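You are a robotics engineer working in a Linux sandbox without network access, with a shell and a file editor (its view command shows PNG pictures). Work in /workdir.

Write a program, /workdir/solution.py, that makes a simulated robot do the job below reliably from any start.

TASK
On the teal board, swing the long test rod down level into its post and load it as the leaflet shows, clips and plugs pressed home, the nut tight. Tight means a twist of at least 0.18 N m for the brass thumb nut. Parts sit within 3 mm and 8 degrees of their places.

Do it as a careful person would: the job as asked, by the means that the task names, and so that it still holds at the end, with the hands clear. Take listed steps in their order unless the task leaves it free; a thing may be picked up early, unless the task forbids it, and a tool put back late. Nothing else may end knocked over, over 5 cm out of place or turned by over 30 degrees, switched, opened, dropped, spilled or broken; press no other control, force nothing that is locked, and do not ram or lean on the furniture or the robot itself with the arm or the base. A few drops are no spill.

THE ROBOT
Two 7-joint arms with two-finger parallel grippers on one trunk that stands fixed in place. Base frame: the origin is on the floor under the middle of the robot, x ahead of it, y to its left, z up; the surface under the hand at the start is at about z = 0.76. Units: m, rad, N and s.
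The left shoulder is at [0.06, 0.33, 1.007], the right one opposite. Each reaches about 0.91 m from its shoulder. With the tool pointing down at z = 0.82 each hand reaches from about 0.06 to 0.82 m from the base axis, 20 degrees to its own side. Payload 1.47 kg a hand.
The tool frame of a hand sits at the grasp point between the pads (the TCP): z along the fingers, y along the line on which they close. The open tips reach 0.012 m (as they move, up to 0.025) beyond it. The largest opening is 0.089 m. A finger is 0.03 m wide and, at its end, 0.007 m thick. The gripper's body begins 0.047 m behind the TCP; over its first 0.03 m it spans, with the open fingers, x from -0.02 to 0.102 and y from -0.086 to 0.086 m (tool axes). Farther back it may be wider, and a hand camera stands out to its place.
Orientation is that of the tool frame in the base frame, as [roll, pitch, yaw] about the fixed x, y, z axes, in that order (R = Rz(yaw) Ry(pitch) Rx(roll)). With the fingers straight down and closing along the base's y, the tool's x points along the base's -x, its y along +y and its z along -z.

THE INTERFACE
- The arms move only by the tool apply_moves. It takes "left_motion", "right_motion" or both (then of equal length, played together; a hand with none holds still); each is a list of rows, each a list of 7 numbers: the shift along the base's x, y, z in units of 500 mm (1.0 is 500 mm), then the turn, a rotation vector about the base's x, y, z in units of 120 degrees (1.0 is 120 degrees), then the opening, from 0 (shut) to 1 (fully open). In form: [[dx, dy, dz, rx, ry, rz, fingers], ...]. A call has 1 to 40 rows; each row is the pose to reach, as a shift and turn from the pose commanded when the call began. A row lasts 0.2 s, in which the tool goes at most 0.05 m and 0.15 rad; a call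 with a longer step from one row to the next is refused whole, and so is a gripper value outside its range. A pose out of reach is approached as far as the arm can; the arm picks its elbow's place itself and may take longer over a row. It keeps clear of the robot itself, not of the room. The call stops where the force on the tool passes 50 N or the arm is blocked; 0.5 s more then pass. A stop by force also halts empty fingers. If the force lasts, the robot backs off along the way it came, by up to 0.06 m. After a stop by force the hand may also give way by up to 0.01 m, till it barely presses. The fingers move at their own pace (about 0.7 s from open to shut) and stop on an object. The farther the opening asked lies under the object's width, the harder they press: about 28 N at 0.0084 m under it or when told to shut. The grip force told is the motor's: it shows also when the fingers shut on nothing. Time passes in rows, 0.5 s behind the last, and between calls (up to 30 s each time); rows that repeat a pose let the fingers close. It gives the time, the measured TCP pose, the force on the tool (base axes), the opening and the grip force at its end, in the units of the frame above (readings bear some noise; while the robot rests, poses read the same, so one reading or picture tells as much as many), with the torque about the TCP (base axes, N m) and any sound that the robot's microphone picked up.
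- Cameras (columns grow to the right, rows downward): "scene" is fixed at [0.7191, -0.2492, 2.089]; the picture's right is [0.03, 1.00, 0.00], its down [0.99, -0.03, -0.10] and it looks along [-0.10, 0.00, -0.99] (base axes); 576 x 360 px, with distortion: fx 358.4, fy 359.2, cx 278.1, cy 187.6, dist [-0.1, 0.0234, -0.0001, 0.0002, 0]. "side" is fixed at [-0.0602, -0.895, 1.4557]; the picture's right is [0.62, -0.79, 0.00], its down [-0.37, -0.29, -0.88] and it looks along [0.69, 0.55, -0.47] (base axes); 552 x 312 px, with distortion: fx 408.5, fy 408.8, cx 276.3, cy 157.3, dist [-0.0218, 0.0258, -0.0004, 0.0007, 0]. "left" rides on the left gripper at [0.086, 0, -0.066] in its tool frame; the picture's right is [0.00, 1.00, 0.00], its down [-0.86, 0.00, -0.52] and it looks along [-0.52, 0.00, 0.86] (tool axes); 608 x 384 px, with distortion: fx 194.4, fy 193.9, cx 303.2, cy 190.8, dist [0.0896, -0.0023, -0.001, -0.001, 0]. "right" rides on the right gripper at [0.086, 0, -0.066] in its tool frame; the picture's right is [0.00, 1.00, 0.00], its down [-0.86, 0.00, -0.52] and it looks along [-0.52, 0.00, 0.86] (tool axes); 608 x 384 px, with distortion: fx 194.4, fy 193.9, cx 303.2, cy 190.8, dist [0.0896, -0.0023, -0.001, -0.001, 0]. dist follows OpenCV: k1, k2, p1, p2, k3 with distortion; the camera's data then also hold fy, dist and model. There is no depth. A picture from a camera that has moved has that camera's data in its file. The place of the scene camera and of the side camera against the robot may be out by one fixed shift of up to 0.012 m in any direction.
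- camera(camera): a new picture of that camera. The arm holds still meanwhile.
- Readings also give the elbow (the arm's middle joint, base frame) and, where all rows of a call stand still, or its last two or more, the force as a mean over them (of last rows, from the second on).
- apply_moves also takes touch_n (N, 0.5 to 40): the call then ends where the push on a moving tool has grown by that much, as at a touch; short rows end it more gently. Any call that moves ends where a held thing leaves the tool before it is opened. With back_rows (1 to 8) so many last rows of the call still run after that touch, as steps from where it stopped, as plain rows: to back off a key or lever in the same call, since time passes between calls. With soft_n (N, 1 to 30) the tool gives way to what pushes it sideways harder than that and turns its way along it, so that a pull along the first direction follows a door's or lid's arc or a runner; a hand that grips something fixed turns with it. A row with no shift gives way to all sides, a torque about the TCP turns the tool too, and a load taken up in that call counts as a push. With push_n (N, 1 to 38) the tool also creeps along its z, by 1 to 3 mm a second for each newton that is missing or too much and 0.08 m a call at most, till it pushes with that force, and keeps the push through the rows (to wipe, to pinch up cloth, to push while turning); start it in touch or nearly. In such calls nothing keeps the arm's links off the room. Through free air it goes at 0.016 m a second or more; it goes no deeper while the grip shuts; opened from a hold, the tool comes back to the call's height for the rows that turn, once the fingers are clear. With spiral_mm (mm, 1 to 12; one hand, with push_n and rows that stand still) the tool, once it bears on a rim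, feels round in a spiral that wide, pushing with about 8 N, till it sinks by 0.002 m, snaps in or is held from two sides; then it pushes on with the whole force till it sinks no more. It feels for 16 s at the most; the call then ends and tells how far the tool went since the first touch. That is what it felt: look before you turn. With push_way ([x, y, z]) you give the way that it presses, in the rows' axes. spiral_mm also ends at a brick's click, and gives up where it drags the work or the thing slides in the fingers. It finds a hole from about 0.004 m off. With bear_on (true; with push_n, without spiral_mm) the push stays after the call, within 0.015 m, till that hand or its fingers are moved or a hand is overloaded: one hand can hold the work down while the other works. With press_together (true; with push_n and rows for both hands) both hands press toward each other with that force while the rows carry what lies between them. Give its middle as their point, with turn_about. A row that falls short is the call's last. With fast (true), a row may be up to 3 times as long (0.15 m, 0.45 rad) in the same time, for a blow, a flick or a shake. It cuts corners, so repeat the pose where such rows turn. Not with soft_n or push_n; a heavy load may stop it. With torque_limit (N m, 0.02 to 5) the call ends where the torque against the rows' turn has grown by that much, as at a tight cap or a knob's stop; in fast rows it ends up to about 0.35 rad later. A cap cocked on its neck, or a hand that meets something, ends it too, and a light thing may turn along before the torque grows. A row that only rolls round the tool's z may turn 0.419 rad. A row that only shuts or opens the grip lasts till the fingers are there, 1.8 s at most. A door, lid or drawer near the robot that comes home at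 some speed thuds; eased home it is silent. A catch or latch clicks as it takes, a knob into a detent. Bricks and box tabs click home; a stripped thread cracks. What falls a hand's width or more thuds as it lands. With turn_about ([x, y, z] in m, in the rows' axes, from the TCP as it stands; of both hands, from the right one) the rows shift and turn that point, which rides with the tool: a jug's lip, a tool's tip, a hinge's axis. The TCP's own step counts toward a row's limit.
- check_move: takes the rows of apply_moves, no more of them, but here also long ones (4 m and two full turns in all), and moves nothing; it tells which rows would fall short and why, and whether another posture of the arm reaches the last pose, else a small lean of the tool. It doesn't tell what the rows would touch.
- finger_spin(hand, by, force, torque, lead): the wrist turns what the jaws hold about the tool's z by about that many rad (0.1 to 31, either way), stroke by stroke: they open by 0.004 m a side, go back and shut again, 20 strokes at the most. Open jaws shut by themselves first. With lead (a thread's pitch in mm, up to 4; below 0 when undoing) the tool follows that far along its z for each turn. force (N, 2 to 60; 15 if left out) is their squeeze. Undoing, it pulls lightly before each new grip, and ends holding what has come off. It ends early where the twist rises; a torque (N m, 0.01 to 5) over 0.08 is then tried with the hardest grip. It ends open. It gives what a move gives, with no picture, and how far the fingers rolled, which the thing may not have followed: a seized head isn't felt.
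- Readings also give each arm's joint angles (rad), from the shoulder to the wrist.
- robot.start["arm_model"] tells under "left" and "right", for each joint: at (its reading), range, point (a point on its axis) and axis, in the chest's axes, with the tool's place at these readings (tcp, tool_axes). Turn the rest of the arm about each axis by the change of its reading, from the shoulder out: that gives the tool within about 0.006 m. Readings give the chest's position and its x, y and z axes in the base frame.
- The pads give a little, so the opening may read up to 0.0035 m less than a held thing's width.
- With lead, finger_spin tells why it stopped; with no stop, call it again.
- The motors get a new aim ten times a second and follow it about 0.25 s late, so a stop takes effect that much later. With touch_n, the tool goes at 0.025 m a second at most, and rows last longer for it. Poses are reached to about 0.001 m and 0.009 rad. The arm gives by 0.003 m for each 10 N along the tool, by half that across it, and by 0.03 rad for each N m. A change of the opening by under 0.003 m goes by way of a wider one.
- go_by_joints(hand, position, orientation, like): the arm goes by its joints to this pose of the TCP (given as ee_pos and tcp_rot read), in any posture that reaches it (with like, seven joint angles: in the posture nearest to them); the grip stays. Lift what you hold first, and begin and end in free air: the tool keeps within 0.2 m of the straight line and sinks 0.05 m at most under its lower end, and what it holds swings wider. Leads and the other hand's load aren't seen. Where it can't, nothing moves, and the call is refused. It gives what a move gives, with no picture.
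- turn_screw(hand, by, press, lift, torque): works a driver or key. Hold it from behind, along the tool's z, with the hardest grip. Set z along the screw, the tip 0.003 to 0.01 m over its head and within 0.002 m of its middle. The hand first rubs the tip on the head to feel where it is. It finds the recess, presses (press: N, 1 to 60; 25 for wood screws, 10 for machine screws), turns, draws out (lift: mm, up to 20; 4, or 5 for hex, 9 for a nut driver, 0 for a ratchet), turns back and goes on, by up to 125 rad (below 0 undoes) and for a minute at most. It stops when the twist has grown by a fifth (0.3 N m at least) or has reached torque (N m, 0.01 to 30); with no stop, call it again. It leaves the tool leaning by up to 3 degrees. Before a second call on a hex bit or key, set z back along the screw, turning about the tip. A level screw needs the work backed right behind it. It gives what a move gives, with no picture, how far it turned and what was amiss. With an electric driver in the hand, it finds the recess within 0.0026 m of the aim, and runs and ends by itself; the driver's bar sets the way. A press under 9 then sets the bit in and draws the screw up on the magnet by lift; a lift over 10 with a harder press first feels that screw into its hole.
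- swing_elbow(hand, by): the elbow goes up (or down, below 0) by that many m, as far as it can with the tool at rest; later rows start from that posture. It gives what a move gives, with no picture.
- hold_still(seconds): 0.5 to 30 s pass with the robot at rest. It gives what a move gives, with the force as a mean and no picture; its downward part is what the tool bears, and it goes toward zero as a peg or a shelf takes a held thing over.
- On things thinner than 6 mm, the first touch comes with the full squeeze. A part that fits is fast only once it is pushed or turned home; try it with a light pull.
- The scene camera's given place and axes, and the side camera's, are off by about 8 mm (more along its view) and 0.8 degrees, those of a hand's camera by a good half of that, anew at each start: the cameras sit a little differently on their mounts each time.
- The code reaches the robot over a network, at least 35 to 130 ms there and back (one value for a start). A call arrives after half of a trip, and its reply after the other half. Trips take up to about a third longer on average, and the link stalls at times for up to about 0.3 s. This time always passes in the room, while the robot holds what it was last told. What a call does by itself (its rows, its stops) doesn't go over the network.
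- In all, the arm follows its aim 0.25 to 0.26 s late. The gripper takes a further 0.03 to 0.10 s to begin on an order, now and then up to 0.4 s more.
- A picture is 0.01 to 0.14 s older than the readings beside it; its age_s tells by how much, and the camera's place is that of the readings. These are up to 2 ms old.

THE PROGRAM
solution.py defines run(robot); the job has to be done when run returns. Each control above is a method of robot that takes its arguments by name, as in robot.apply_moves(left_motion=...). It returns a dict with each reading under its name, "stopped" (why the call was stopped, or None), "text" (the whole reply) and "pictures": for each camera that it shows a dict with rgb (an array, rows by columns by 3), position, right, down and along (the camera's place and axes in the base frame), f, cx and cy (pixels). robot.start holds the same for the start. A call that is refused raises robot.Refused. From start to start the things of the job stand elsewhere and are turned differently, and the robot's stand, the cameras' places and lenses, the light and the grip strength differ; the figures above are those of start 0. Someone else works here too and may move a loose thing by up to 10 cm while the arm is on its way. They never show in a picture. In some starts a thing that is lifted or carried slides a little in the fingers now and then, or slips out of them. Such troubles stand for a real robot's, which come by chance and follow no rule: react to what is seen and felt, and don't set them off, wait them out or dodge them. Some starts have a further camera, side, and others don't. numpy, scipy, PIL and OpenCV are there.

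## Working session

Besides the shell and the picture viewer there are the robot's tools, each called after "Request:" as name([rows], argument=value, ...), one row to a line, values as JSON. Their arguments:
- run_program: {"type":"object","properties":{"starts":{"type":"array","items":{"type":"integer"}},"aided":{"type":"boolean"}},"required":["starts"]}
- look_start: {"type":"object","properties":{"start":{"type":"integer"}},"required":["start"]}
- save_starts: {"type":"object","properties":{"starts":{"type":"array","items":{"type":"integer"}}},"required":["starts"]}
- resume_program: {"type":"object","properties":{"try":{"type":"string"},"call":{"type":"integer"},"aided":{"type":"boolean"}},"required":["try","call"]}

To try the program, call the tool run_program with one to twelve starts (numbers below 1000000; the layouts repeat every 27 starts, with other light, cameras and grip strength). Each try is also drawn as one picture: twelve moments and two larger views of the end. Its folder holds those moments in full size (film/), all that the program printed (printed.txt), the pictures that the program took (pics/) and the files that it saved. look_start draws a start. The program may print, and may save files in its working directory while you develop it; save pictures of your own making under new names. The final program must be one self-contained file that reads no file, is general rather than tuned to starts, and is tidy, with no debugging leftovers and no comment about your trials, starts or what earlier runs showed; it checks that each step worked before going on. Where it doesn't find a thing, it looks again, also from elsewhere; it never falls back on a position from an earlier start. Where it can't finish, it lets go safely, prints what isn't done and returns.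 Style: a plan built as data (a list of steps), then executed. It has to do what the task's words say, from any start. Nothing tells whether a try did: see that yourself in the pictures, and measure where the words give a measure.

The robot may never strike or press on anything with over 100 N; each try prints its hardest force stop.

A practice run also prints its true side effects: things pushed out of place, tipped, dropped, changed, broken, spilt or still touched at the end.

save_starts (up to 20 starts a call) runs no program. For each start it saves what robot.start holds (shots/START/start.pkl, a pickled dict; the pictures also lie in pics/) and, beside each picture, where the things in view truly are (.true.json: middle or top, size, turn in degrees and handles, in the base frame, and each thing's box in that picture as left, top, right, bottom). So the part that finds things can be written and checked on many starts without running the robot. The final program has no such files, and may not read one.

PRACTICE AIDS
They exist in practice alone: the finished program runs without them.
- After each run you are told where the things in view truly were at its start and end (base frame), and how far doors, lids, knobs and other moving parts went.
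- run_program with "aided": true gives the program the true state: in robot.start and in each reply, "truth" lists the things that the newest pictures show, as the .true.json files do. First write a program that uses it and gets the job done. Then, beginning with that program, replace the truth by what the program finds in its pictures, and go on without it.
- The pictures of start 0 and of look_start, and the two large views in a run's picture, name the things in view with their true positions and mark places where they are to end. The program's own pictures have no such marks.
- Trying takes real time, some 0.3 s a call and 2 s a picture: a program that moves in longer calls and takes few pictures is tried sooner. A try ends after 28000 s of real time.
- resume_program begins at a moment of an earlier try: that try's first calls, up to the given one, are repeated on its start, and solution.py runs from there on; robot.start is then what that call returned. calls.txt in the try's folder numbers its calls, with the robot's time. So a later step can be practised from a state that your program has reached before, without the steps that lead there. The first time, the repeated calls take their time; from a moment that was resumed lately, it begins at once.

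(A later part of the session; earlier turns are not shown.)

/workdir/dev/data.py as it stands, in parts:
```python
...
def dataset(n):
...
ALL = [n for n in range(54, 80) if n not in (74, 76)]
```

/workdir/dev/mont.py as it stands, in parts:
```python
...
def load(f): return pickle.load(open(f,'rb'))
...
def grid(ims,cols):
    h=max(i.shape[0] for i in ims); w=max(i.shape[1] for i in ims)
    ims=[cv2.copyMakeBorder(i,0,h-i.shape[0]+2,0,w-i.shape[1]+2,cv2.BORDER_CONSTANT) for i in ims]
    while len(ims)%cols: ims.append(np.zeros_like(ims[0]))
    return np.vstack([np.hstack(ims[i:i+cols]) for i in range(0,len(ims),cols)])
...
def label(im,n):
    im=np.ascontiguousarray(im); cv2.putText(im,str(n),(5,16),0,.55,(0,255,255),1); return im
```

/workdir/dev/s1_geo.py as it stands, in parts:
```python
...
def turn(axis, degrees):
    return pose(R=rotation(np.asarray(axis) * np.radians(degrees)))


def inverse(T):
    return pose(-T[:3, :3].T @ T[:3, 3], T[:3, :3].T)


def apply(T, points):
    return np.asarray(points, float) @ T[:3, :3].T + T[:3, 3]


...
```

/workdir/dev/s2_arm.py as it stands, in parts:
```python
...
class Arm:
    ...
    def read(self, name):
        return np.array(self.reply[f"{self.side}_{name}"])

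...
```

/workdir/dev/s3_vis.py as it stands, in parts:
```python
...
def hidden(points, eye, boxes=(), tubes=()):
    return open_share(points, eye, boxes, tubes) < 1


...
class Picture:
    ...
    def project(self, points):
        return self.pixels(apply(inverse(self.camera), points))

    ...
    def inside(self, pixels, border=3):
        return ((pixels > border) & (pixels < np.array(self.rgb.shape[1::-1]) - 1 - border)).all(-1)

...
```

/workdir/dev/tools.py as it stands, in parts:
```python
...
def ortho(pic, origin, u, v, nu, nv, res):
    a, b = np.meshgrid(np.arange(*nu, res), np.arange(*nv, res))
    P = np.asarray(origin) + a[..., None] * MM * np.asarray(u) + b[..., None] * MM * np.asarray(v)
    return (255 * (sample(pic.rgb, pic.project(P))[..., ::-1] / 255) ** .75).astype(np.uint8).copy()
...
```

```bash
cd /workdir; cat dev/tools.py dev/data.py dev/f1.py dev/f2.py dev/ex6.py dev/ex4.py dev/plan4.txt dev/plan5.txt dev/fake.py; cat /tmp/dry/dry.py; ls runs | head -50; python3 dev/truths.py
```

```text
import sys, pickle, numpy as np, cv2, types, glob, os
sys.path.insert(0, '/workdir/dev')
from mont import load, bgr, grid, label
for f in ['s1_geo', 's2_arm', 's3_vis', 's4_models', 's5_parts', 's6_find', 's7_eyes', 's8_grasp']:
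    if os.path.exists(f'/workdir/dev/{f}.py'): exec(open(f'/workdir/dev/{f}.py').read())
def draw(pic, items, centre=None, size=None, zoom=2, gamma=.75, flip=True):
    h, w = pic.rgb.shape[:2]
    if centre is None: c = np.array([(w - 1) / 2, (h - 1) / 2]); size = (w, h)
    else: c = pic.project(np.array(centre))
    s = -1 if flip else 1
    W, H = int(size[0] * zoom), int(size[1] * zoom)
    M = np.array([[s * zoom, 0, (W - 1) / 2 - s * zoom * c[0]], [0, s * zoom, (H - 1) / 2 - s * zoom * c[1]]])
    im = cv2.warpAffine((255 * (pic.rgb[..., ::-1] / 255) ** gamma).astype(np.uint8), M, (W, H), flags=cv2.INTER_CUBIC)
    for shape, T in items:
        _, at, _, rim = contour(pic, shape, T, not getattr(shape, 'own', False))
        for p, r in zip(at @ M[:, :2].T + M[:, 2], rim):
            cv2.circle(im, tuple(int(v) for v in np.round(p * 16)), 12, (255, 0, 255) if r else (0, 255, 255), -1, cv2.LINE_AA, 4)
    return im
def ortho(pic, origin, u, v, nu, nv, res):
    a, b = np.meshgrid(np.arange(*nu, res), np.arange(*nv, res))
    P = np.asarray(origin) + a[..., None] * MM * np.asarray(u) + b[..., None] * MM * np.asarray(v)
    return (255 * (sample(pic.rgb, pic.project(P))[..., ::-1] / 255) ** .75).astype(np.uint8).copy()
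def ruled(im, nu, nv, res, step):
    im = im.copy()
    for a in np.arange(np.ceil(nu[0] / step) * step, max(nu), step):
        x = int(round((a - nu[0]) / res)); im[::4, min(x, im.shape[1] - 1)] = (0, 0, 255); cv2.putText(im, f'{a:g}', (x + 2, 10), 0, .35, (0, 255, 255))
    for b in np.arange(np.ceil(nv[0] / step) * step, max(nv), step):
        y = int(round((b - nv[0]) / res)); im[min(y, im.shape[0] - 1), ::4] = (0, 0, 255); cv2.putText(im, f'{b:g}', (0, y - 2), 0, .35, (0, 255, 255))
    return im
exec(open('/workdir/dev/tools.py').read())
NAMES = {'forked rest post': POST, 'clip-on bubble level': LEVEL, 'weight saddle': SADDLE, 'large test weight': LARGE, 'medium test weight': MEDIUM,
         'small test weight': SMALL, 'brass thumb nut': NUT, 'power link plug': PLUG}
TRUE = {v: k for k, v in NAMES.items()}
np.set_printoptions(precision=2, suppress=True, linewidth=200)
def dataset(n):
    f = sorted(glob.glob(f'/workdir/runs/*_start{n}/data.pk'))[-1]
    d = pickle.load(open(f, 'rb')); pics = []
    for e in d['log']:
        p = Picture(e['pic'], e['carrier'], (lambda m: lambda: m)(d['mounts'][e['side']]))
        p.name, p.side, p.truth, p.e = e['name'], e['side'], e['truth'], e; pics.append(p)
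    d['pics'] = pics
    t = pics[-1].truth['torque test leaflet']
    d['leaflet'] = pose(np.array(t['centre']) * [1, 1, 0] + [0, 0, .76]) @ turn(Z, t['yaw'] + 90) @ pose([-.0965, 0, 0])
    F = np.concatenate([d['board'] @ np.concatenate([MOTOR, ROOM, PIVOT @ turn(X, ROD_RAISED) @ np.array(ROD_BOXES), BOARD.cores[0]]), d['leaflet'] @ np.array(LEAFLET_BOXES)])
    for p in pics: p.furnish(np.concatenate([p.e['blockers'][:11], F]), [(BOARD, d['board'])])
    return d
ALL = [n for n in range(54, 80) if n not in (74, 76)]
exec(open('/workdir/dev/data.py').read())
import time
for n in [int(a) for a in sys.argv[1:]] or ALL:
    d = dataset(n); ov = [p for p in d['pics'] if p.name == 'ov']; t0 = time.time(); taken = []; line = f'{n}'
    for part in [POST, LEVEL, MEDIUM, SMALL, NUT, PLUG, LARGE, SADDLE]:
        spots = likely_spots(ov, part, d['board'], TABLE_AREA, taken)
        if not len(spots): line += f' | {part.name[:5]} none'; continue
        T = search(ov, part, d['board'], spots, 1200)
        sc, share = match(ov, part, T, 0.9 * MM); c = apply(T[0], part.middle); taken.append(c)
        true = np.array(ov[-1].truth[TRUE[part]]['centre']); err = np.linalg.norm(c - true) * 1000
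        rank = np.argmin(np.linalg.norm(spots[:, :2] - true[:2], axis=1)); ds = np.linalg.norm(spots[rank, :2] - true[:2]) * 1000
        line += f' | {part.name.split()[-1 if "weight" not in part.name[3:] else 0][:4]} {err:.0f} {share[0]:.2f}' + (f' r{rank}/{ds:.0f}' if rank or ds > 10 else '') + (' !!' if err > 6 else '')
        for p in ov: p.furnish(p.blockers, p.known + [(part.shape, T[0])]) if 0 else None
    print(line, f'{time.time() - t0:.0f}s', flush=True)
exec(open('/workdir/dev/data.py').read())
import time
part = SADDLE
for n in [int(a) for a in sys.argv[1:]] or ALL:
    d = dataset(n); ov = [p for p in d['pics'] if p.name == 'ov']; B = d['board']
    taken = [np.array(ov[-1].truth[TRUE[q]]['centre']) for q in PARTS if q is not part]
    true = np.array(ov[-1].truth[TRUE[part]]['centre'])
    Tt = search(ov, part, B, true[None], 4000); st = match(ov, part, Tt, 0.9 * MM)
    spots = likely_spots(ov, part, B, TABLE_AREA, taken)
    far = spots[np.linalg.norm(spots[:, :2] - true[:2], axis=1) > .06]
    T = search(ov, part, B, far, 1200); sf = match(ov, part, T, 0.9 * MM)
    print(n, f'true {st[0][0]:.0f} {st[1][0]:.2f} err {np.linalg.norm(apply(Tt[0], part.middle) - true) * 1000:.0f} | false {sf[0][0]:.0f} {sf[1][0]:.2f} at', (apply(inverse(B) @ T[0], part.middle) * 1000).round(), flush=True)
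import pickle, time
NAMES = {'forked rest post': POST, 'clip-on bubble level': LEVEL, 'weight saddle': SADDLE, 'large test weight': LARGE, 'medium test weight': MEDIUM,
         'small test weight': SMALL, 'brass thumb nut': NUT, 'power link plug': PLUG}
np.set_printoptions(precision=2, suppress=True, linewidth=200)
def run(robot):
    T = {}; b = Bench(robot); log = []
    def keep(p, name):
        A = p.arm; r = b.last
        for t in r.get('truth') or []: T[t['name']] = t
        log.append({'name': name, 'pic': r['pictures'][A.side], 'carrier': p.carrier, 'tool': A.tool, 'side': A.side, 'open': A.opening, 'truth': dict(T), 'blockers': p.blockers})
        return p
    t0 = time.time()
    ps = [keep(b.picture(a, robot.start), 'start') for a in b.arms]
    b.board = spot_board(ps)
    Bt = pose(np.array(T['torque stand']['centre']) * [1, 1, 0] - [0.035, 0, 0])
    b.places[POST] = b.board @ seat(30, -260, 773)
    ps = [b.picture(a, robot.start) for a in b.arms]
    try:
        for side, *spec in OVERVIEWS:
            ps.append(keep(b.overview(getattr(b, side), *spec), 'ov'))
        b.calibrate(ps)
        print('board', offset(Bt, b.board) * 1000, [offset(CAMERA_MOUNT, m) * 1000 for m in b.mounts.values()])
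        for n, part in NAMES.items():
            if n in T and part is not POST:
                t = T[n]; h = (t['foot_top_z'][1] - t['foot_top_z'][0]) / 2
                b.places[part] = pose(t['centre']) @ (turn(Z, t['yaw']) if t['tilt'] < 45 else turn(Z, t['yaw']) @ turn(X, 90)) @ pose(-part.middle)
        todo = sorted([n for n in NAMES if n in T and NAMES[n] is not POST], key=lambda n: -T[n]['centre'][1])
        for n in todo:
            part = NAMES[n]
            c = np.array(T[n]['centre'])
            try:
                p = keep(b.look(b.arms, c, 0.13, lambda yaws, d: 8 * (d[:, 2] - 0.85) ** 2), part.name)
                first = unit(p.eye - c)
                keep(b.look([p.arm], c, 0.13, lambda yaws, d: 8 * (d[:, 2] - 0.7) ** 2 + 6 * np.maximum(0, d @ first - 0.55)), part.name)
            except Trouble as e: print(n, e)
    finally:
        pickle.dump({'log': log, 'mounts': {a.side: m for a, m in b.mounts.items()}, 'board': b.board, 'Bt': Bt}, open('data.pk', 'wb'))
import pickle, time
NAMES = {'forked rest post': POST, 'clip-on bubble level': LEVEL, 'weight saddle': SADDLE, 'large test weight': LARGE, 'medium test weight': MEDIUM,
         'small test weight': SMALL, 'brass thumb nut': NUT, 'power link plug': PLUG}
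np.set_printoptions(precision=2, suppress=True, linewidth=200)
def run(robot):
    T = {}
    def learn(r):
        for t in r.get('truth') or []: T[t['name']] = t
    learn(robot.start)
    if 'arm_model' not in robot.start: robot.start['arm_model'] = pickle.load(open('/workdir/shots/12/start.pkl', 'rb'))['arm_model']
    learn(robot.camera(camera='scene'))
    class W: rod = 54.8
    arms = {}
    def true_pose(part):
        t = T[[k for k, v in NAMES.items() if v is part][0]]
        return pose(t['centre']) @ (turn(Y, -t['tilt']) if part.is_round else turn(Z, t['yaw'])) @ pose(-part.middle)
    def world(skip=None):
        out = [B @ np.array([SLAB, PLATE, POST_SOCKET, PLUG_SOCKET] + HOLDERS + CORNERS + MOTOR + ROOM), B @ PIVOT @ turn(X, W.rod) @ np.array(ROD_BOXES)]
        out += [p.pose @ p.solids for p in PARTS if p is not skip and p.pose is not None]
        return np.concatenate(out + [[a.chain.column for a in arms.values()]])
    def obstacles(arm):
        o = [a for a in arms.values() if a is not arm][0]
        return np.concatenate([world(), o.body()])
    L = arms['left'] = Arm(robot, 'left', obstacles); R = arms['right'] = Arm(robot, 'right', obstacles)
    def snap(A, name):
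        r = robot.camera(camera=A.side); pic = r['pictures'][A.side]; learn(r)
        pickle.dump({'pic': pic, 'tool': A.tool, 'side': A.side, 'open': A.opening, 'B': B[:3, 3], 'truth': r.get('truth'), 'tools': {s: a.tool for s, a in arms.items()}, 'opens': {s: a.opening for s, a in arms.items()}}, open(name + '.pkl', 'wb'))
    def view(A, name, tgt, dist, yaw, elev, off=15):
        for dd, dy, de in sorted(itertools.product([0, 0.01, 0.02, 0.04, 0.07], [0, 15, -15, 30, -30], [0, 10, -10, 20, -20]), key=lambda t: t[0] * 800 + abs(t[1]) * .7 + abs(t[2])):
            G = attitude(yaw + dy, elev + de - 59 - off)
            C = G @ CAMERA_MOUNT
            G = shifted(G, tgt - apply(C, np.array([0, -np.sin(np.radians(off)), np.cos(np.radians(off))]) * (dist + dd)))
            if A.clearance(G) < 0.015: continue
            q = A.chain.posture(G)
            if q is None or A.clearance(G, q) < 0.015: continue
            try: A.travel(G, 4)
            except Trouble as e:
                print(name, e); continue
            snap(A, name); return
        print(name, 'no view')
    def say(A, what, ref=None):
        r = A.reply
        print(f"[{r.get('time')}] {what}: stop={r['stopped']} F={A.read('wrist_force')} T={A.read('ft_torque')} open={A.opening*1000:.1f} grip={A.read('finger_force')}", '' if ref is None else offset(ref, A.tool) * 1000)
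        extra = [l for l in r['text'].splitlines() if not l.startswith(('left_', 'right_', 'time', 'chest', 'left joints', 'right joints'))]
        if extra: print('      |', ' / '.join(extra)[:600])
    def pick(part, goals=None, allowed=lambda g: True, use=None):
        part.pose = true_pose(part)
        t = time.time()
        c = plan_carry(use or [L, R], part, part.pose, [B @ part.seat @ S for S in part.turns], world(part), allowed)
        A = c.arm; print(part.name, A.side, round(c.cost, 2), c.grasp.kind, 'plan s', round(time.time() - t, 1))
        O = L if A is R else R
        if apart(O.tool, O.home)[0] > .02: O.travel(O.home)
        for _ in range(2):
            G = part.pose @ c.grasp.tool
            A.order = c.grasp.width + 2 * FINGER_PLAY
            A.travel(G @ pose([0, 0, -0.05])); snap(A, part.name.split()[0] + '_hover')
            P = true_pose(part)
            if np.linalg.norm(P[:3, 3] - part.pose[:3, 3]) < .002: break
            print('moved'); return pick(part, goals, allowed, use)
        A.straight(G @ pose([0, 0, -0.008]), rest=2); A.straight(G, rest=3, touch_n=8); A.settle(G); say(A, 'at part', G)
        snap(A, part.name.split()[0] + '_at')
        A.fingers(0); say(A, 'closed', G)
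        A.held = inverse(A.tool) @ part.pose; A.load = A.held @ part.solids; part.pose = None
        A.straight(shifted(A.tool, Z * 0.025), step=0.005, rest=2); say(A, 'lifted', G)
        snap(A, part.name.split()[0] + '_held')
        return c
    def hover(part, c, gap=0.008):
        A = c.arm; G = c.goal @ inverse(A.held)
        H = shifted(G, Z * (part.entry + gap)); A.travel(H); A.settle(H); say(A, 'hover', G); snap(A, part.name.split()[0] + '_over')
        return G
    def release(part, c):
        A = c.arm; A.fingers(c.grasp.width + 2 * FINGER_PLAY); say(A, 'opened'); A.load = np.empty((0, 4, 4)); part.pose = c.goal
        A.straight(shifted(A.tool, Z * 0.03), rest=3); snap(A, part.name.split()[0] + '_done')
        print('   truth', true_pose(part)[:3, 3] * 1000 - B[:3, 3] * 1000, T[[k for k, v in NAMES.items() if v is part][0]])
    B = pose(np.array(T['torque stand']['centre']) * [1, 1, 0] - [0.035, 0, 0])
    for n, p in NAMES.items():
        if n in T: p.pose = true_pose(p)
    exec(PLAN, dict(globals(), **locals()))
PLAN = '''
L.travel(L.home); R.travel(R.home)
for k, (y, yaw, el) in enumerate([(-0.2, -120, 80), (-0.2, -210, 80), (-0.1, -290, 70)]):
    view(R, f'Rov{k}', apply(B, [-0.04, y, 0.772]), 0.28, yaw, el)
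R.travel(R.home)
for k, (y, yaw, el) in enumerate([(0.2, 120, 80), (0.2, 210, 80), (0.2, 290, 70)]):
    view(L, f'Lov{k}', apply(B, [-0.04, y, 0.772]), 0.28, yaw, el)
view(L, 'psock0', apply(B, [0.02, 0.075, 0.79]), 0.09, 90, 60)
view(L, 'psock1', apply(B, [0.02, 0.075, 0.79]), 0.10, 180, 80)
L.travel(L.home)
def insert(part, c, G, push=20):
    A = c.arm
    A.straight(shifted(G, -Z * .003), step=.005, rest=2, touch_n=3); say(A, 'touch', G)
    if A.tool[2, 3] - G[2, 3] > part.entry - .003:
        A.rows([np.zeros(6)] * 3, push_n=12, spiral_mm=4, push_way=[0, 0, -1]); say(A, 'spiral', G)
        A.straight(pose(A.tool[:3, 3] * [1, 1, 0] + Z * (G[2, 3] - .003), G[:3, :3]), step=.005, rest=2, touch_n=3); say(A, 'touch2', G)
    for f in [6, 12, push]:
        if f > push: continue
        A.rows([np.zeros(6)] * 8, push_n=f, push_way=[0, 0, -1]); say(A, f'push {f}', G)
c = pick(POST)
P0 = pose([0.33, -0.10, 0.93]) @ attitude(-180)
R.travel(P0)
view(L, 'hand0', apply(R.tool, [0, 0, -0.06]), 0.25, 270, 20)
R.travel(pose([0.33, -0.10, 0.93]) @ attitude(-90)); snap(L, 'hand1')
R.travel(pose([0.33, -0.10, 0.93]) @ attitude(-270)); snap(L, 'hand2')
view(L, 'tenon0', apply(R.tool @ R.held, [0, 0, 0.01]), 0.12, 250, 15)
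R.travel(pose([0.33, -0.10, 0.93]) @ attitude(-180)); snap(L, 'tenon1')
L.travel(L.home)
G = hover(POST, c); insert(POST, c, G); release(POST, c)
def rod_tool(angle, lean=0): return B @ PIVOT @ turn(X, angle) @ pose([0, 0.241, -0.006]) @ attitude(-90, lean) @ pose([0, 0, -tip_reach(.004)])
R.order = 0.024
R.travel(rod_tool(W.rod) @ pose([0, 0, -0.04])); snap(R, 'rod_hover')
R.straight(rod_tool(W.rod), rest=3); say(R, 'at rod', rod_tool(W.rod)); snap(R, 'rod_at')
R.fingers(0); say(R, 'closed')
for a, b in [(54.8, 40), (40, 20), (20, 6)]:
    R.follow([rod_tool(x) for x in np.linspace(a, b, 8)], rest=2); say(R, f'rod {b}', rod_tool(b))
snap(R, 'rod_over')
R.follow([rod_tool(x) for x in np.linspace(6, -1.5, 12)], rest=2, touch_n=6); say(R, f'rod down', rod_tool(0))
R.fingers(0.02); say(R, 'opened'); W.rod = 0
R.straight(shifted(R.tool, Z * .04), rest=3); snap(R, 'rod_done'); print(T['long test rod'])
view(R, 'rodv0', apply(B, [0.02, 0.14, 0.86]), 0.09, -90, 70)
view(R, 'rodv1', apply(B, [0.02, 0.11, 0.86]), 0.11, -330, 30)
view(R, 'rodv2', apply(B, [0.02, 0.0, 0.86]), 0.10, -330, 40)
for part, push in [(LEVEL, 20), (SADDLE, 12), (LARGE, 0), (MEDIUM, 0), (SMALL, 0)]:
    c = pick(part); G = hover(part, c); insert(part, c, G, push); release(part, c)
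c = pick(NUT, allowed=lambda g: g.kind[1:3] == (0, 0)); A = c.arm; O = L if A is R else R
G = hover(NUT, c)
view(O, 'nutv0', apply(B, [0.02, 0.144, 0.915]), 0.13, -330 if O is R else 330, 10)
O.travel(O.home)
A.straight(G, step=.003, rest=2, touch_n=3); say(A, 'touch', G)
A.rows([np.zeros(6)] * 3, push_n=8, spiral_mm=3, push_way=[0, 0, -1]); say(A, 'spiral', G)
for k in range(4):
    A.reply = robot.finger_spin(hand=A.side, by=20, force=15, torque=0.3, lead=1.25); say(A, 'spin', G); snap(A, f'spin{k}'); print(T['brass thumb nut'])
release(NUT, c)
c = pick(PLUG); G = hover(PLUG, c); insert(PLUG, c, G); release(PLUG, c)
L.travel(L.home); R.travel(R.home)
'''
PLAN = '''
W.rod = 0
def insert(part, c, G, push=20):
    A = c.arm
    A.straight(shifted(G, -Z * .003), step=.005, rest=2, touch_n=3); say(A, 'touch', G)
    if A.tool[2, 3] - G[2, 3] > part.entry - .003:
        A.rows([np.zeros(6)] * 3, push_n=12, spiral_mm=4, push_way=[0, 0, -1]); say(A, 'spiral', G)
        A.straight(pose(A.tool[:3, 3] * [1, 1, 0] + Z * (G[2, 3] - .003), G[:3, :3]), step=.005, rest=2, touch_n=3); say(A, 'touch2', G)
    for f in [6, 12] if push else []:
        if f > push: continue
        A.rows([np.zeros(6)] * 8, push_n=f, push_way=[0, 0, -1]); say(A, f'push {f}', G)
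L.order = L.opening
for part, push in [(SMALL, 0)]:
    c = pick(part); G = hover(part, c); insert(part, c, G, push); release(part, c)
c = pick(NUT, allowed=lambda g: g.kind[1:3] == (0, 0) and g.kind[3] <= 5); A = c.arm; O = L if A is R else R
A.travel(pose([0.33, -0.10, 0.93]) @ attitude(-180))
view(O, 'nutv0', apply(A.tool @ A.held, [0, 0, 0.005]), 0.12, 270, 0, 25)
O.travel(O.home)
G = hover(NUT, c)
A.straight(G, step=.003, rest=2, touch_n=3); say(A, 'touch', G)
A.rows([np.zeros(6)] * 3, push_n=8, spiral_mm=3, push_way=[0, 0, -1]); say(A, 'spiral', G)
for k in range(5):
    A.reply = robot.finger_spin(hand=A.side, by=20, force=15, torque=0.3, lead=1.25); say(A, 'spin', G); snap(A, f'spin{k}'); print(T['brass thumb nut'])
release(NUT, c)
c = pick(PLUG); G = hover(PLUG, c); insert(PLUG, c, G); release(PLUG, c)
L.travel(L.home); R.travel(R.home)
'''
"""Kinematic stand-in for the robot, for dry runs of plans."""
import pickle, json, glob, numpy as np, sys
class Fake:
    class Refused(Exception): pass
    def __init__(s, S, n):
        s.S = S; s.start = pickle.load(open(f'/workdir/shots/{n}/start.pkl', 'rb'))
        T = {}
        for f in glob.glob(f'/workdir/shots/{n}/pics/*.true.json'):
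            for t in json.load(open(f))['things']: T[t['name']] = t
        s.start['truth'] = list(T.values()); s.state = dict(s.start); s.n = 0
        s.ch = {k: S.Chain(s.start, k) for k in ('left', 'right')}
    def apply_moves(s, left_motion=None, right_motion=None, **kw):
        S = s.S; s.state = dict(s.state); s.n += 1
        for side, rows in (('left', left_motion), ('right', right_motion)):
            if not rows: continue
            assert len(rows) <= 40
            T0 = S.pose(s.state[side + '_ee_pos'], S.Rotation.from_euler('xyz', s.state[side + '_tcp_rot']).as_matrix())
            q = np.array(s.state[side + '_joint angles']); P = T0
            for r in rows:
                T = S.nudged(T0, np.array(r[:6]) * np.repeat([.5, np.radians(120)], 3))
                d, a = S.apart(P, T); assert d <= .05 and a <= 8.6, (d, a)
                q2 = s.ch[side].solve(T, q * [1, 1, .8, 1, 1, 1, 1], upright=.5)
                if q2 is None: print('   fake: short', np.round(q, 2)); break
                q = q2; P = T
            s.state[side + '_ee_pos'] = P[:3, 3]; s.state[side + '_tcp_rot'] = S.Rotation.from_matrix(P[:3, :3]).as_euler('xyz')
            s.state[side + '_joint angles'] = q; s.state[side + '_opening'] = rows[-1][6] * .089; s.state['text'] = ''
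        return s.state
    def camera(s, camera):
        S = s.S; r = dict(s.state); pic = dict(s.start['pictures'][camera])
        if camera in s.ch:
            C = S.pose(r[camera + '_ee_pos'], S.Rotation.from_euler('xyz', r[camera + '_tcp_rot']).as_matrix()) @ S.CAMERA_MOUNT
            pic.update(position=C[:3, 3], right=C[:3, 0], down=C[:3, 1], along=C[:3, 2]); pic['rgb'] = pic['rgb'] * 0
        return {'pictures': {camera: pic}, 'truth': r['truth']}
    def finger_spin(s, **kw): return s.state
import sys; sys.path[:0]=['/workdir','/workdir/dev']; sys.dont_write_bytecode=True
import solution as S, fake
S.run(fake.Fake(S,int(sys.argv[1])))
003_start3
004_start15
005_start12
006_start12
006_start39
007_start12
008_start12
010_start57
011_start54
011_start55
011_start56
011_start58
011_start59
011_start60
011_start61
011_start62
011_start63
011_start64
011_start65
011_start66
012_start67
012_start68
012_start69
012_start70
012_start71
012_start72
012_start73
012_start75
012_start76
012_start77
012_start78
012_start79
 0 B(545,-30) | lev 64,-284,26 | sad 82,347,35 | L -123,-13,18 | M 122,280,17 | S 35,327,17 | nut -152,-172,10 t25 | plug -139,-277,18 t90 
 1 B(495,-30) | lev 115,-282,26 | sad 136,229,47 | L 39,320,18 | M -42,364,5 | S -79,-2,17 | nut -149,144,12 t56 | plug 39,-349,14 t90 
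 2 B(495,20) | lev -112,-47,26 | sad 57,328,47 | L -11,294,18 | M -91,99,17 | S -103,297,17 | nut 56,-303,19 | plug 75,-223,18 t90 
 3 B(445,20) | lev -158,-233,14 | sad -126,17,47 | L 6,296,18 | M -153,224,12 t22 | S -110,313,17 | nut -111,-339,12 t52 | plug 142,-139,19 t117 
 4 B(445,-30) | lev -156,114,14 | sad -124,313,47 | L 43,378,6 | M -124,238,17 | S -83,-80,17 | nut -70,-32,19 | plug -131,-340,14 t94 
 5 B(495,-130) | lev -69,-316,26 | sad -5,281,47 | L 109,307,18 | M -106,336,15 t30 | S -144,241,15 t51 | nut -117,-264,19 | plug 28,-336,18 
 6 B(495,-30) | lev -45,-375,8 t90 | sad 204,-5,11 t90 | L -106,222,18 | M -129,-36,17 | S 104,288,17 | nut -158,45,7 | plug -67,-105,20 t79 
 7 B(495,-80) | lev -77,-43,26 | sad -99,285,47 | L -123,144,18 | M -16,342,13 t23 | S 99,303,17 | nut 152,-53,13 t90 | plug -119,-311,18 t90 
 8 B(545,70) | lev -120,-28,26 | sad 146,392,11 t90 | L -111,33,18 | M -129,273,17 | S -10,377,5 | nut -85,-132,19 | plug 54,-313,18 t90 
 9 B(545,70) | lev 65,-322,26 | sad -104,277,47 | L 95,258,18 | M -153,-14,12 t22 | S -157,230,5 | nut -24,-286,19 | plug -98,-76,18 t90 
10 B(545,-30) | lev 116,-308,26 | sad 32,319,47 | L 102,262,18 | M -99,-71,17 | S -102,304,17 | nut -130,72,19 | plug -158,8,18 
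11 B(545,-80) | lev -66,-363,8 t90 | sad -37,242,47 | L -104,4,18 | M -18,375,5 | S -155,-112,5 | nut -138,221,19 | plug 56,-354,18 
12 B(495,-30) | lev -84,124,26 | sad -122,276,47 | L -2,375,6 | M 126,282,17 | S -145,-215,14 t45 | nut -100,23,19 | plug 9,-360,18 
13 B(495,-80) | lev 23,-325,26 | sad -59,357,35 | L 119,269,18 | M -138,173,17 | S -57,246,17 | nut -149,-57,12 t52 | plug -108,-135,18 t90 
14 B(545,20) | lev -125,38,26 | sad 129,307,47 | L -24,294,18 | M -124,287,17 | S -134,102,17 | nut -152,-309,13 t90 | plug -33,-333,18 t116 
15 B(445,-30) | lev -86,56,26 | sad -37,398,11 t90 | L -103,313,18 | M -82,212,17 | S -120,131,17 | nut -134,-133,19 | plug -112,-258,18 t90 
16 B(495,-130) | lev 179,-15,22 t90 | sad 125,276,47 | L -89,231,18 | M -150,207,13 t25 | S -145,-141,14 t48 | nut -75,-1,19 | plug 118,-289,18 t90 
17 B(545,-80) | lev -100,-260,26 | sad -45,385,11 t90 | L 26,306,18 | M 120,278,17 | S -139,22,17 | nut -160,-41,7 | plug 69,-223,18 t90 
18 B(545,20) | lev -25,-278,26 | sad -121,270,47 | L -93,140,18 | M 83,368,5 | S -147,-29,13 t37 | nut -95,64,19 | plug 71,-242,18 t90 
19 B(495,-80) | lev 44,-352,8 t90 | sad 192,69,11 t90 | L 12,285,18 | M -152,-16,13 t23 | S -150,288,12 t31 | nut -76,-294,19 | plug 137,-191,19 t78 
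20 B(495,-80) | lev -129,-93,26 | sad -59,223,47 | L -117,79,18 | M 23,324,17 | S -85,-30,17 | nut 110,-267,19 | plug -105,-278,18 t90 
21 B(545,-80) | lev -21,-272,26 | sad 136,-22,47 | L -123,309,18 | M -139,87,17 | S -146,232,13 t40 | nut 67,-309,19 | plug -92,-61,18 t90 
22 B(595,-80) | lev 28,-354,14 | sad 83,231,47 | L -64,367,6 | M 89,342,13 t23 | S -110,271,17 | nut 106,-224,19 | plug -15,-294,18 t90 
23 B(495,70) | lev 127,-271,26 | sad 123,264,47 | L -144,250,17 t26 | M 48,302,17 | S -117,154,17 | nut -130,-45,19 | plug -3,-271,18 t90 
24 B(595,-80) | lev -94,6,26 | sad -42,325,47 | L 84,341,14 t19 | M -126,244,17 | S -74,-133,17 | nut 149,17,12 t50 | plug 101,-270,18 t90 
25 B(495,-130) | lev -143,-347,8 t90 | sad 130,285,47 | L 28,376,6 | M -149,85,13 t26 | S -94,199,17 | nut 58,-347,7 | plug 63,-308,18 t90 
26 B(545,70) | lev -153,-301,14 | sad -5,238,47 | L -91,276,18 | M -113,206,17 | S -104,41,17 | nut -98,-318,19 | plug 110,-271,18 t90 
```

```bash
cd /workdir; cat dev/m3.py; cat shots/3/pics/000_scene.true.json | python3 -c "
import json,sys
d=json.load(sys.stdin)
for t in d['things']: print({k:v for k,v in t.items() if k!='box'})
" | cut -c1-400; python3 dev/m3.py 57
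```

```text
exec(open('/workdir/dev/data.py').read())
d = dataset(int(sys.argv[1]))
cv2.imwrite('/workdir/view/a.png', grid([draw(p, [(BOARD, d['board'])] if len(sys.argv) > 2 else [], zoom=1) for p in d['pics'] if p.name == 'ov'], 3))
cv2.imwrite('/workdir/view/b.png', grid([label(draw(p, [], p.truth[TRUE[[q for q in PARTS if q.name == p.name][0]]]['centre'], (150, 150), zoom=2), p.name) for p in d['pics'] if p.name not in ('ov', 'start')], 5))
{'name': 'large test weight', 'centre': [0.451, 0.316, 0.778], 'size': [0.05, 0.05, 0.012], 'yaw': -99.0, 'tilt': 0, 'foot_top_z': [0.772, 0.784]}
{'name': 'medium test weight', 'centre': [0.292, 0.244, 0.772], 'size': [0.039, 0.039, 0.011], 'yaw': 30.0, 'tilt': 22, 'foot_top_z': [0.757, 0.787]}
{'name': 'small test weight', 'centre': [0.335, 0.333, 0.777], 'size': [0.029, 0.029, 0.01], 'yaw': -71.0, 'tilt': 0, 'foot_top_z': [0.772, 0.782]}
{'name': 'forked rest post', 'centre': [0.475, -0.24, 0.814], 'size': [0.022, 0.018, 0.081], 'yaw': -90.0, 'tilt': 0, 'foot_top_z': [0.773, 0.854]}
{'name': 'weight saddle', 'centre': [0.319, 0.037, 0.807], 'size': [0.028, 0.022, 0.069], 'yaw': 128.0, 'tilt': 0, 'foot_top_z': [0.772, 0.841]}
{'name': 'brass thumb nut', 'centre': [0.334, -0.319, 0.772], 'size': [0.025, 0.025, 0.014], 'yaw': 179.0, 'tilt': 52, 'foot_top_z': [0.758, 0.786]}
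{'name': 'clip-on bubble level', 'centre': [0.287, -0.213, 0.774], 'size': [0.044, 0.016, 0.029], 'yaw': 90.0, 'tilt': 0, 'foot_top_z': [0.76, 0.789]}
{'name': 'power link plug', 'centre': [0.587, -0.119, 0.779], 'size': [0.028, 0.013, 0.036], 'yaw': 124.0, 'tilt': 117, 'foot_top_z': [0.76, 0.797]}
{'name': 'long test rod', 'centre': [0.465, -0.03, 0.977], 'handles': [[0.465, -0.008, 1.008]], 'moves': 'turns', 'axis': [1.0, 0.0, 0.0], 'pivot': [0.465, -0.115, 0.857], 'now': 54.8, 'shut_open': [0.0, 55.0]}
{'name': 'torque stand', 'centre': [0.48, 0.02, 0.882], 'size': [0.39, 0.15, 0.219], 'yaw': -90.0, 'tilt': 0, 'foot_top_z': [0.772, 0.991]}
{'name': 'torque test kit board', 'centre': [0.445, 0.02, 0.775], 'size': [0.66, 0.28, 0.03], 'yaw': -90.0, 'tilt': 0, 'foot_top_z': [0.76, 0.79]}
{'name': 'red motor switch', 'centre': [0.638, -0.21, 0.878], 'handles': [[0.638, -0.211, 0.881]], 'moves': 'turns', 'axis': [1.0, 0.0, 0.0], 'pivot': [0.638, -0.21, 0.876], 'now': 12.0, 'shut_open': [-12.0, 12.0]}
{'name': 'black switch box', 'centre': [0.638, -0.21, 0.865], 'size': [0.07, 0.032, 0.02], 'yaw': -90.0, 'tilt': 0, 'foot_top_z': [0.855, 0.875]}
{'name': 'red battery lead', 'centre': [0.693, -0.05, 0.88], 'corners': [[0.759, -0.052, 0.963], [0.74, 0.002, 0.88], [0.636, -0.098, 0.857], [0.638, -0.171, 0.863]], 'top_z': 0.963}
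{'name': 'red crocodile clip', 'centre': [0.759, -0.078, 0.963], 'size': [0.044, 0.012, 0.01], 'yaw': -85.0, 'tilt': 0, 'foot_top_z': [0.958, 0.968]}
{'name': 'torque test leaflet', 'centre': [0.732, 0.321, 0.893], 'size': [0.42, 0.193, 0.265], 'yaw': -94.0, 'tilt': 0, 'foot_top_z': [0.76, 1.025]}
```

View /workdir/view/a.png

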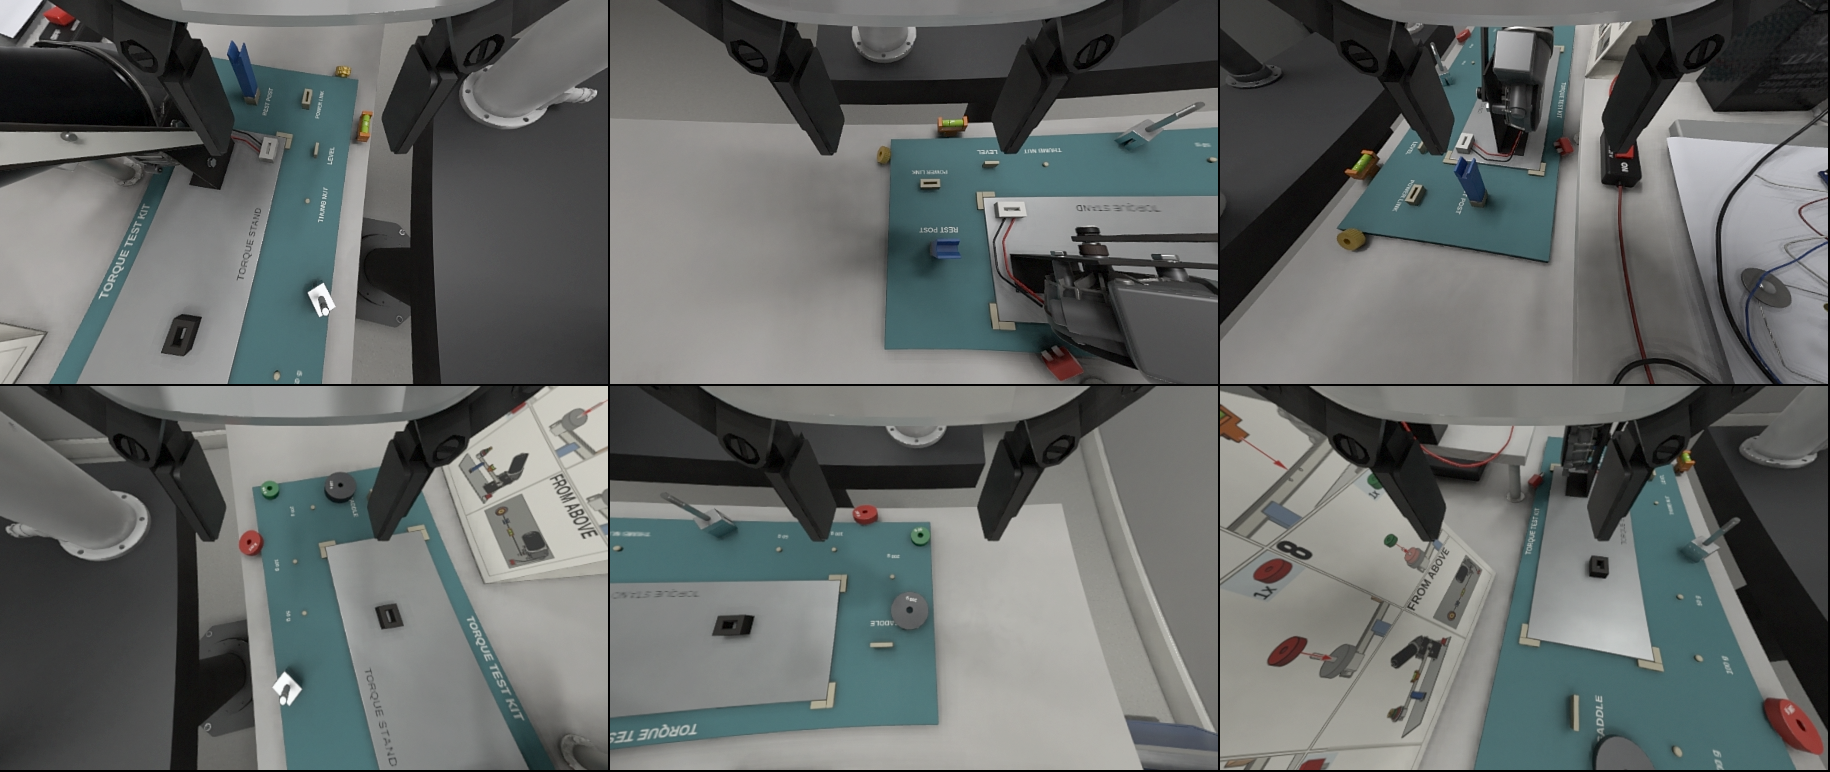

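```bash
cd /workdir; cat > dev/l1.py <<'EOF'
exec(open('/workdir/dev/data.py').read())
ims = []
for n in ALL:
    d = dataset(n); L = d['leaflet'] @ turn(Y, 28)
    best = None
    for p in d['pics']:
        if p.name not in ('ov', 'start'): continue
        pts = apply(L, np.array([(-.001, u, v) for u in np.linspace(-.2, .2, 9) for v in np.linspace(.01, .29, 7)]))
        s = (p.inside(p.project(pts)) & ~hidden(pts, p.eye, p.blockers[:11]) & (apply(inverse(p.camera), pts)[:, 2] > .02)).mean()
        if best is None or s > best[0]: best = s, p
    p = best[1]
    ims.append(label(ortho(p, L[:3, 3], -L[:3, 1], -L[:3, 2], (-225, 225), (-310, 10), 1.25), f'{n} {p.name} {best[0]:.2f}'))
cv2.imwrite('/workdir/view/a.png', grid(ims, 5))
EOF
python3 dev/l1.py
```

```text
(no output)
```

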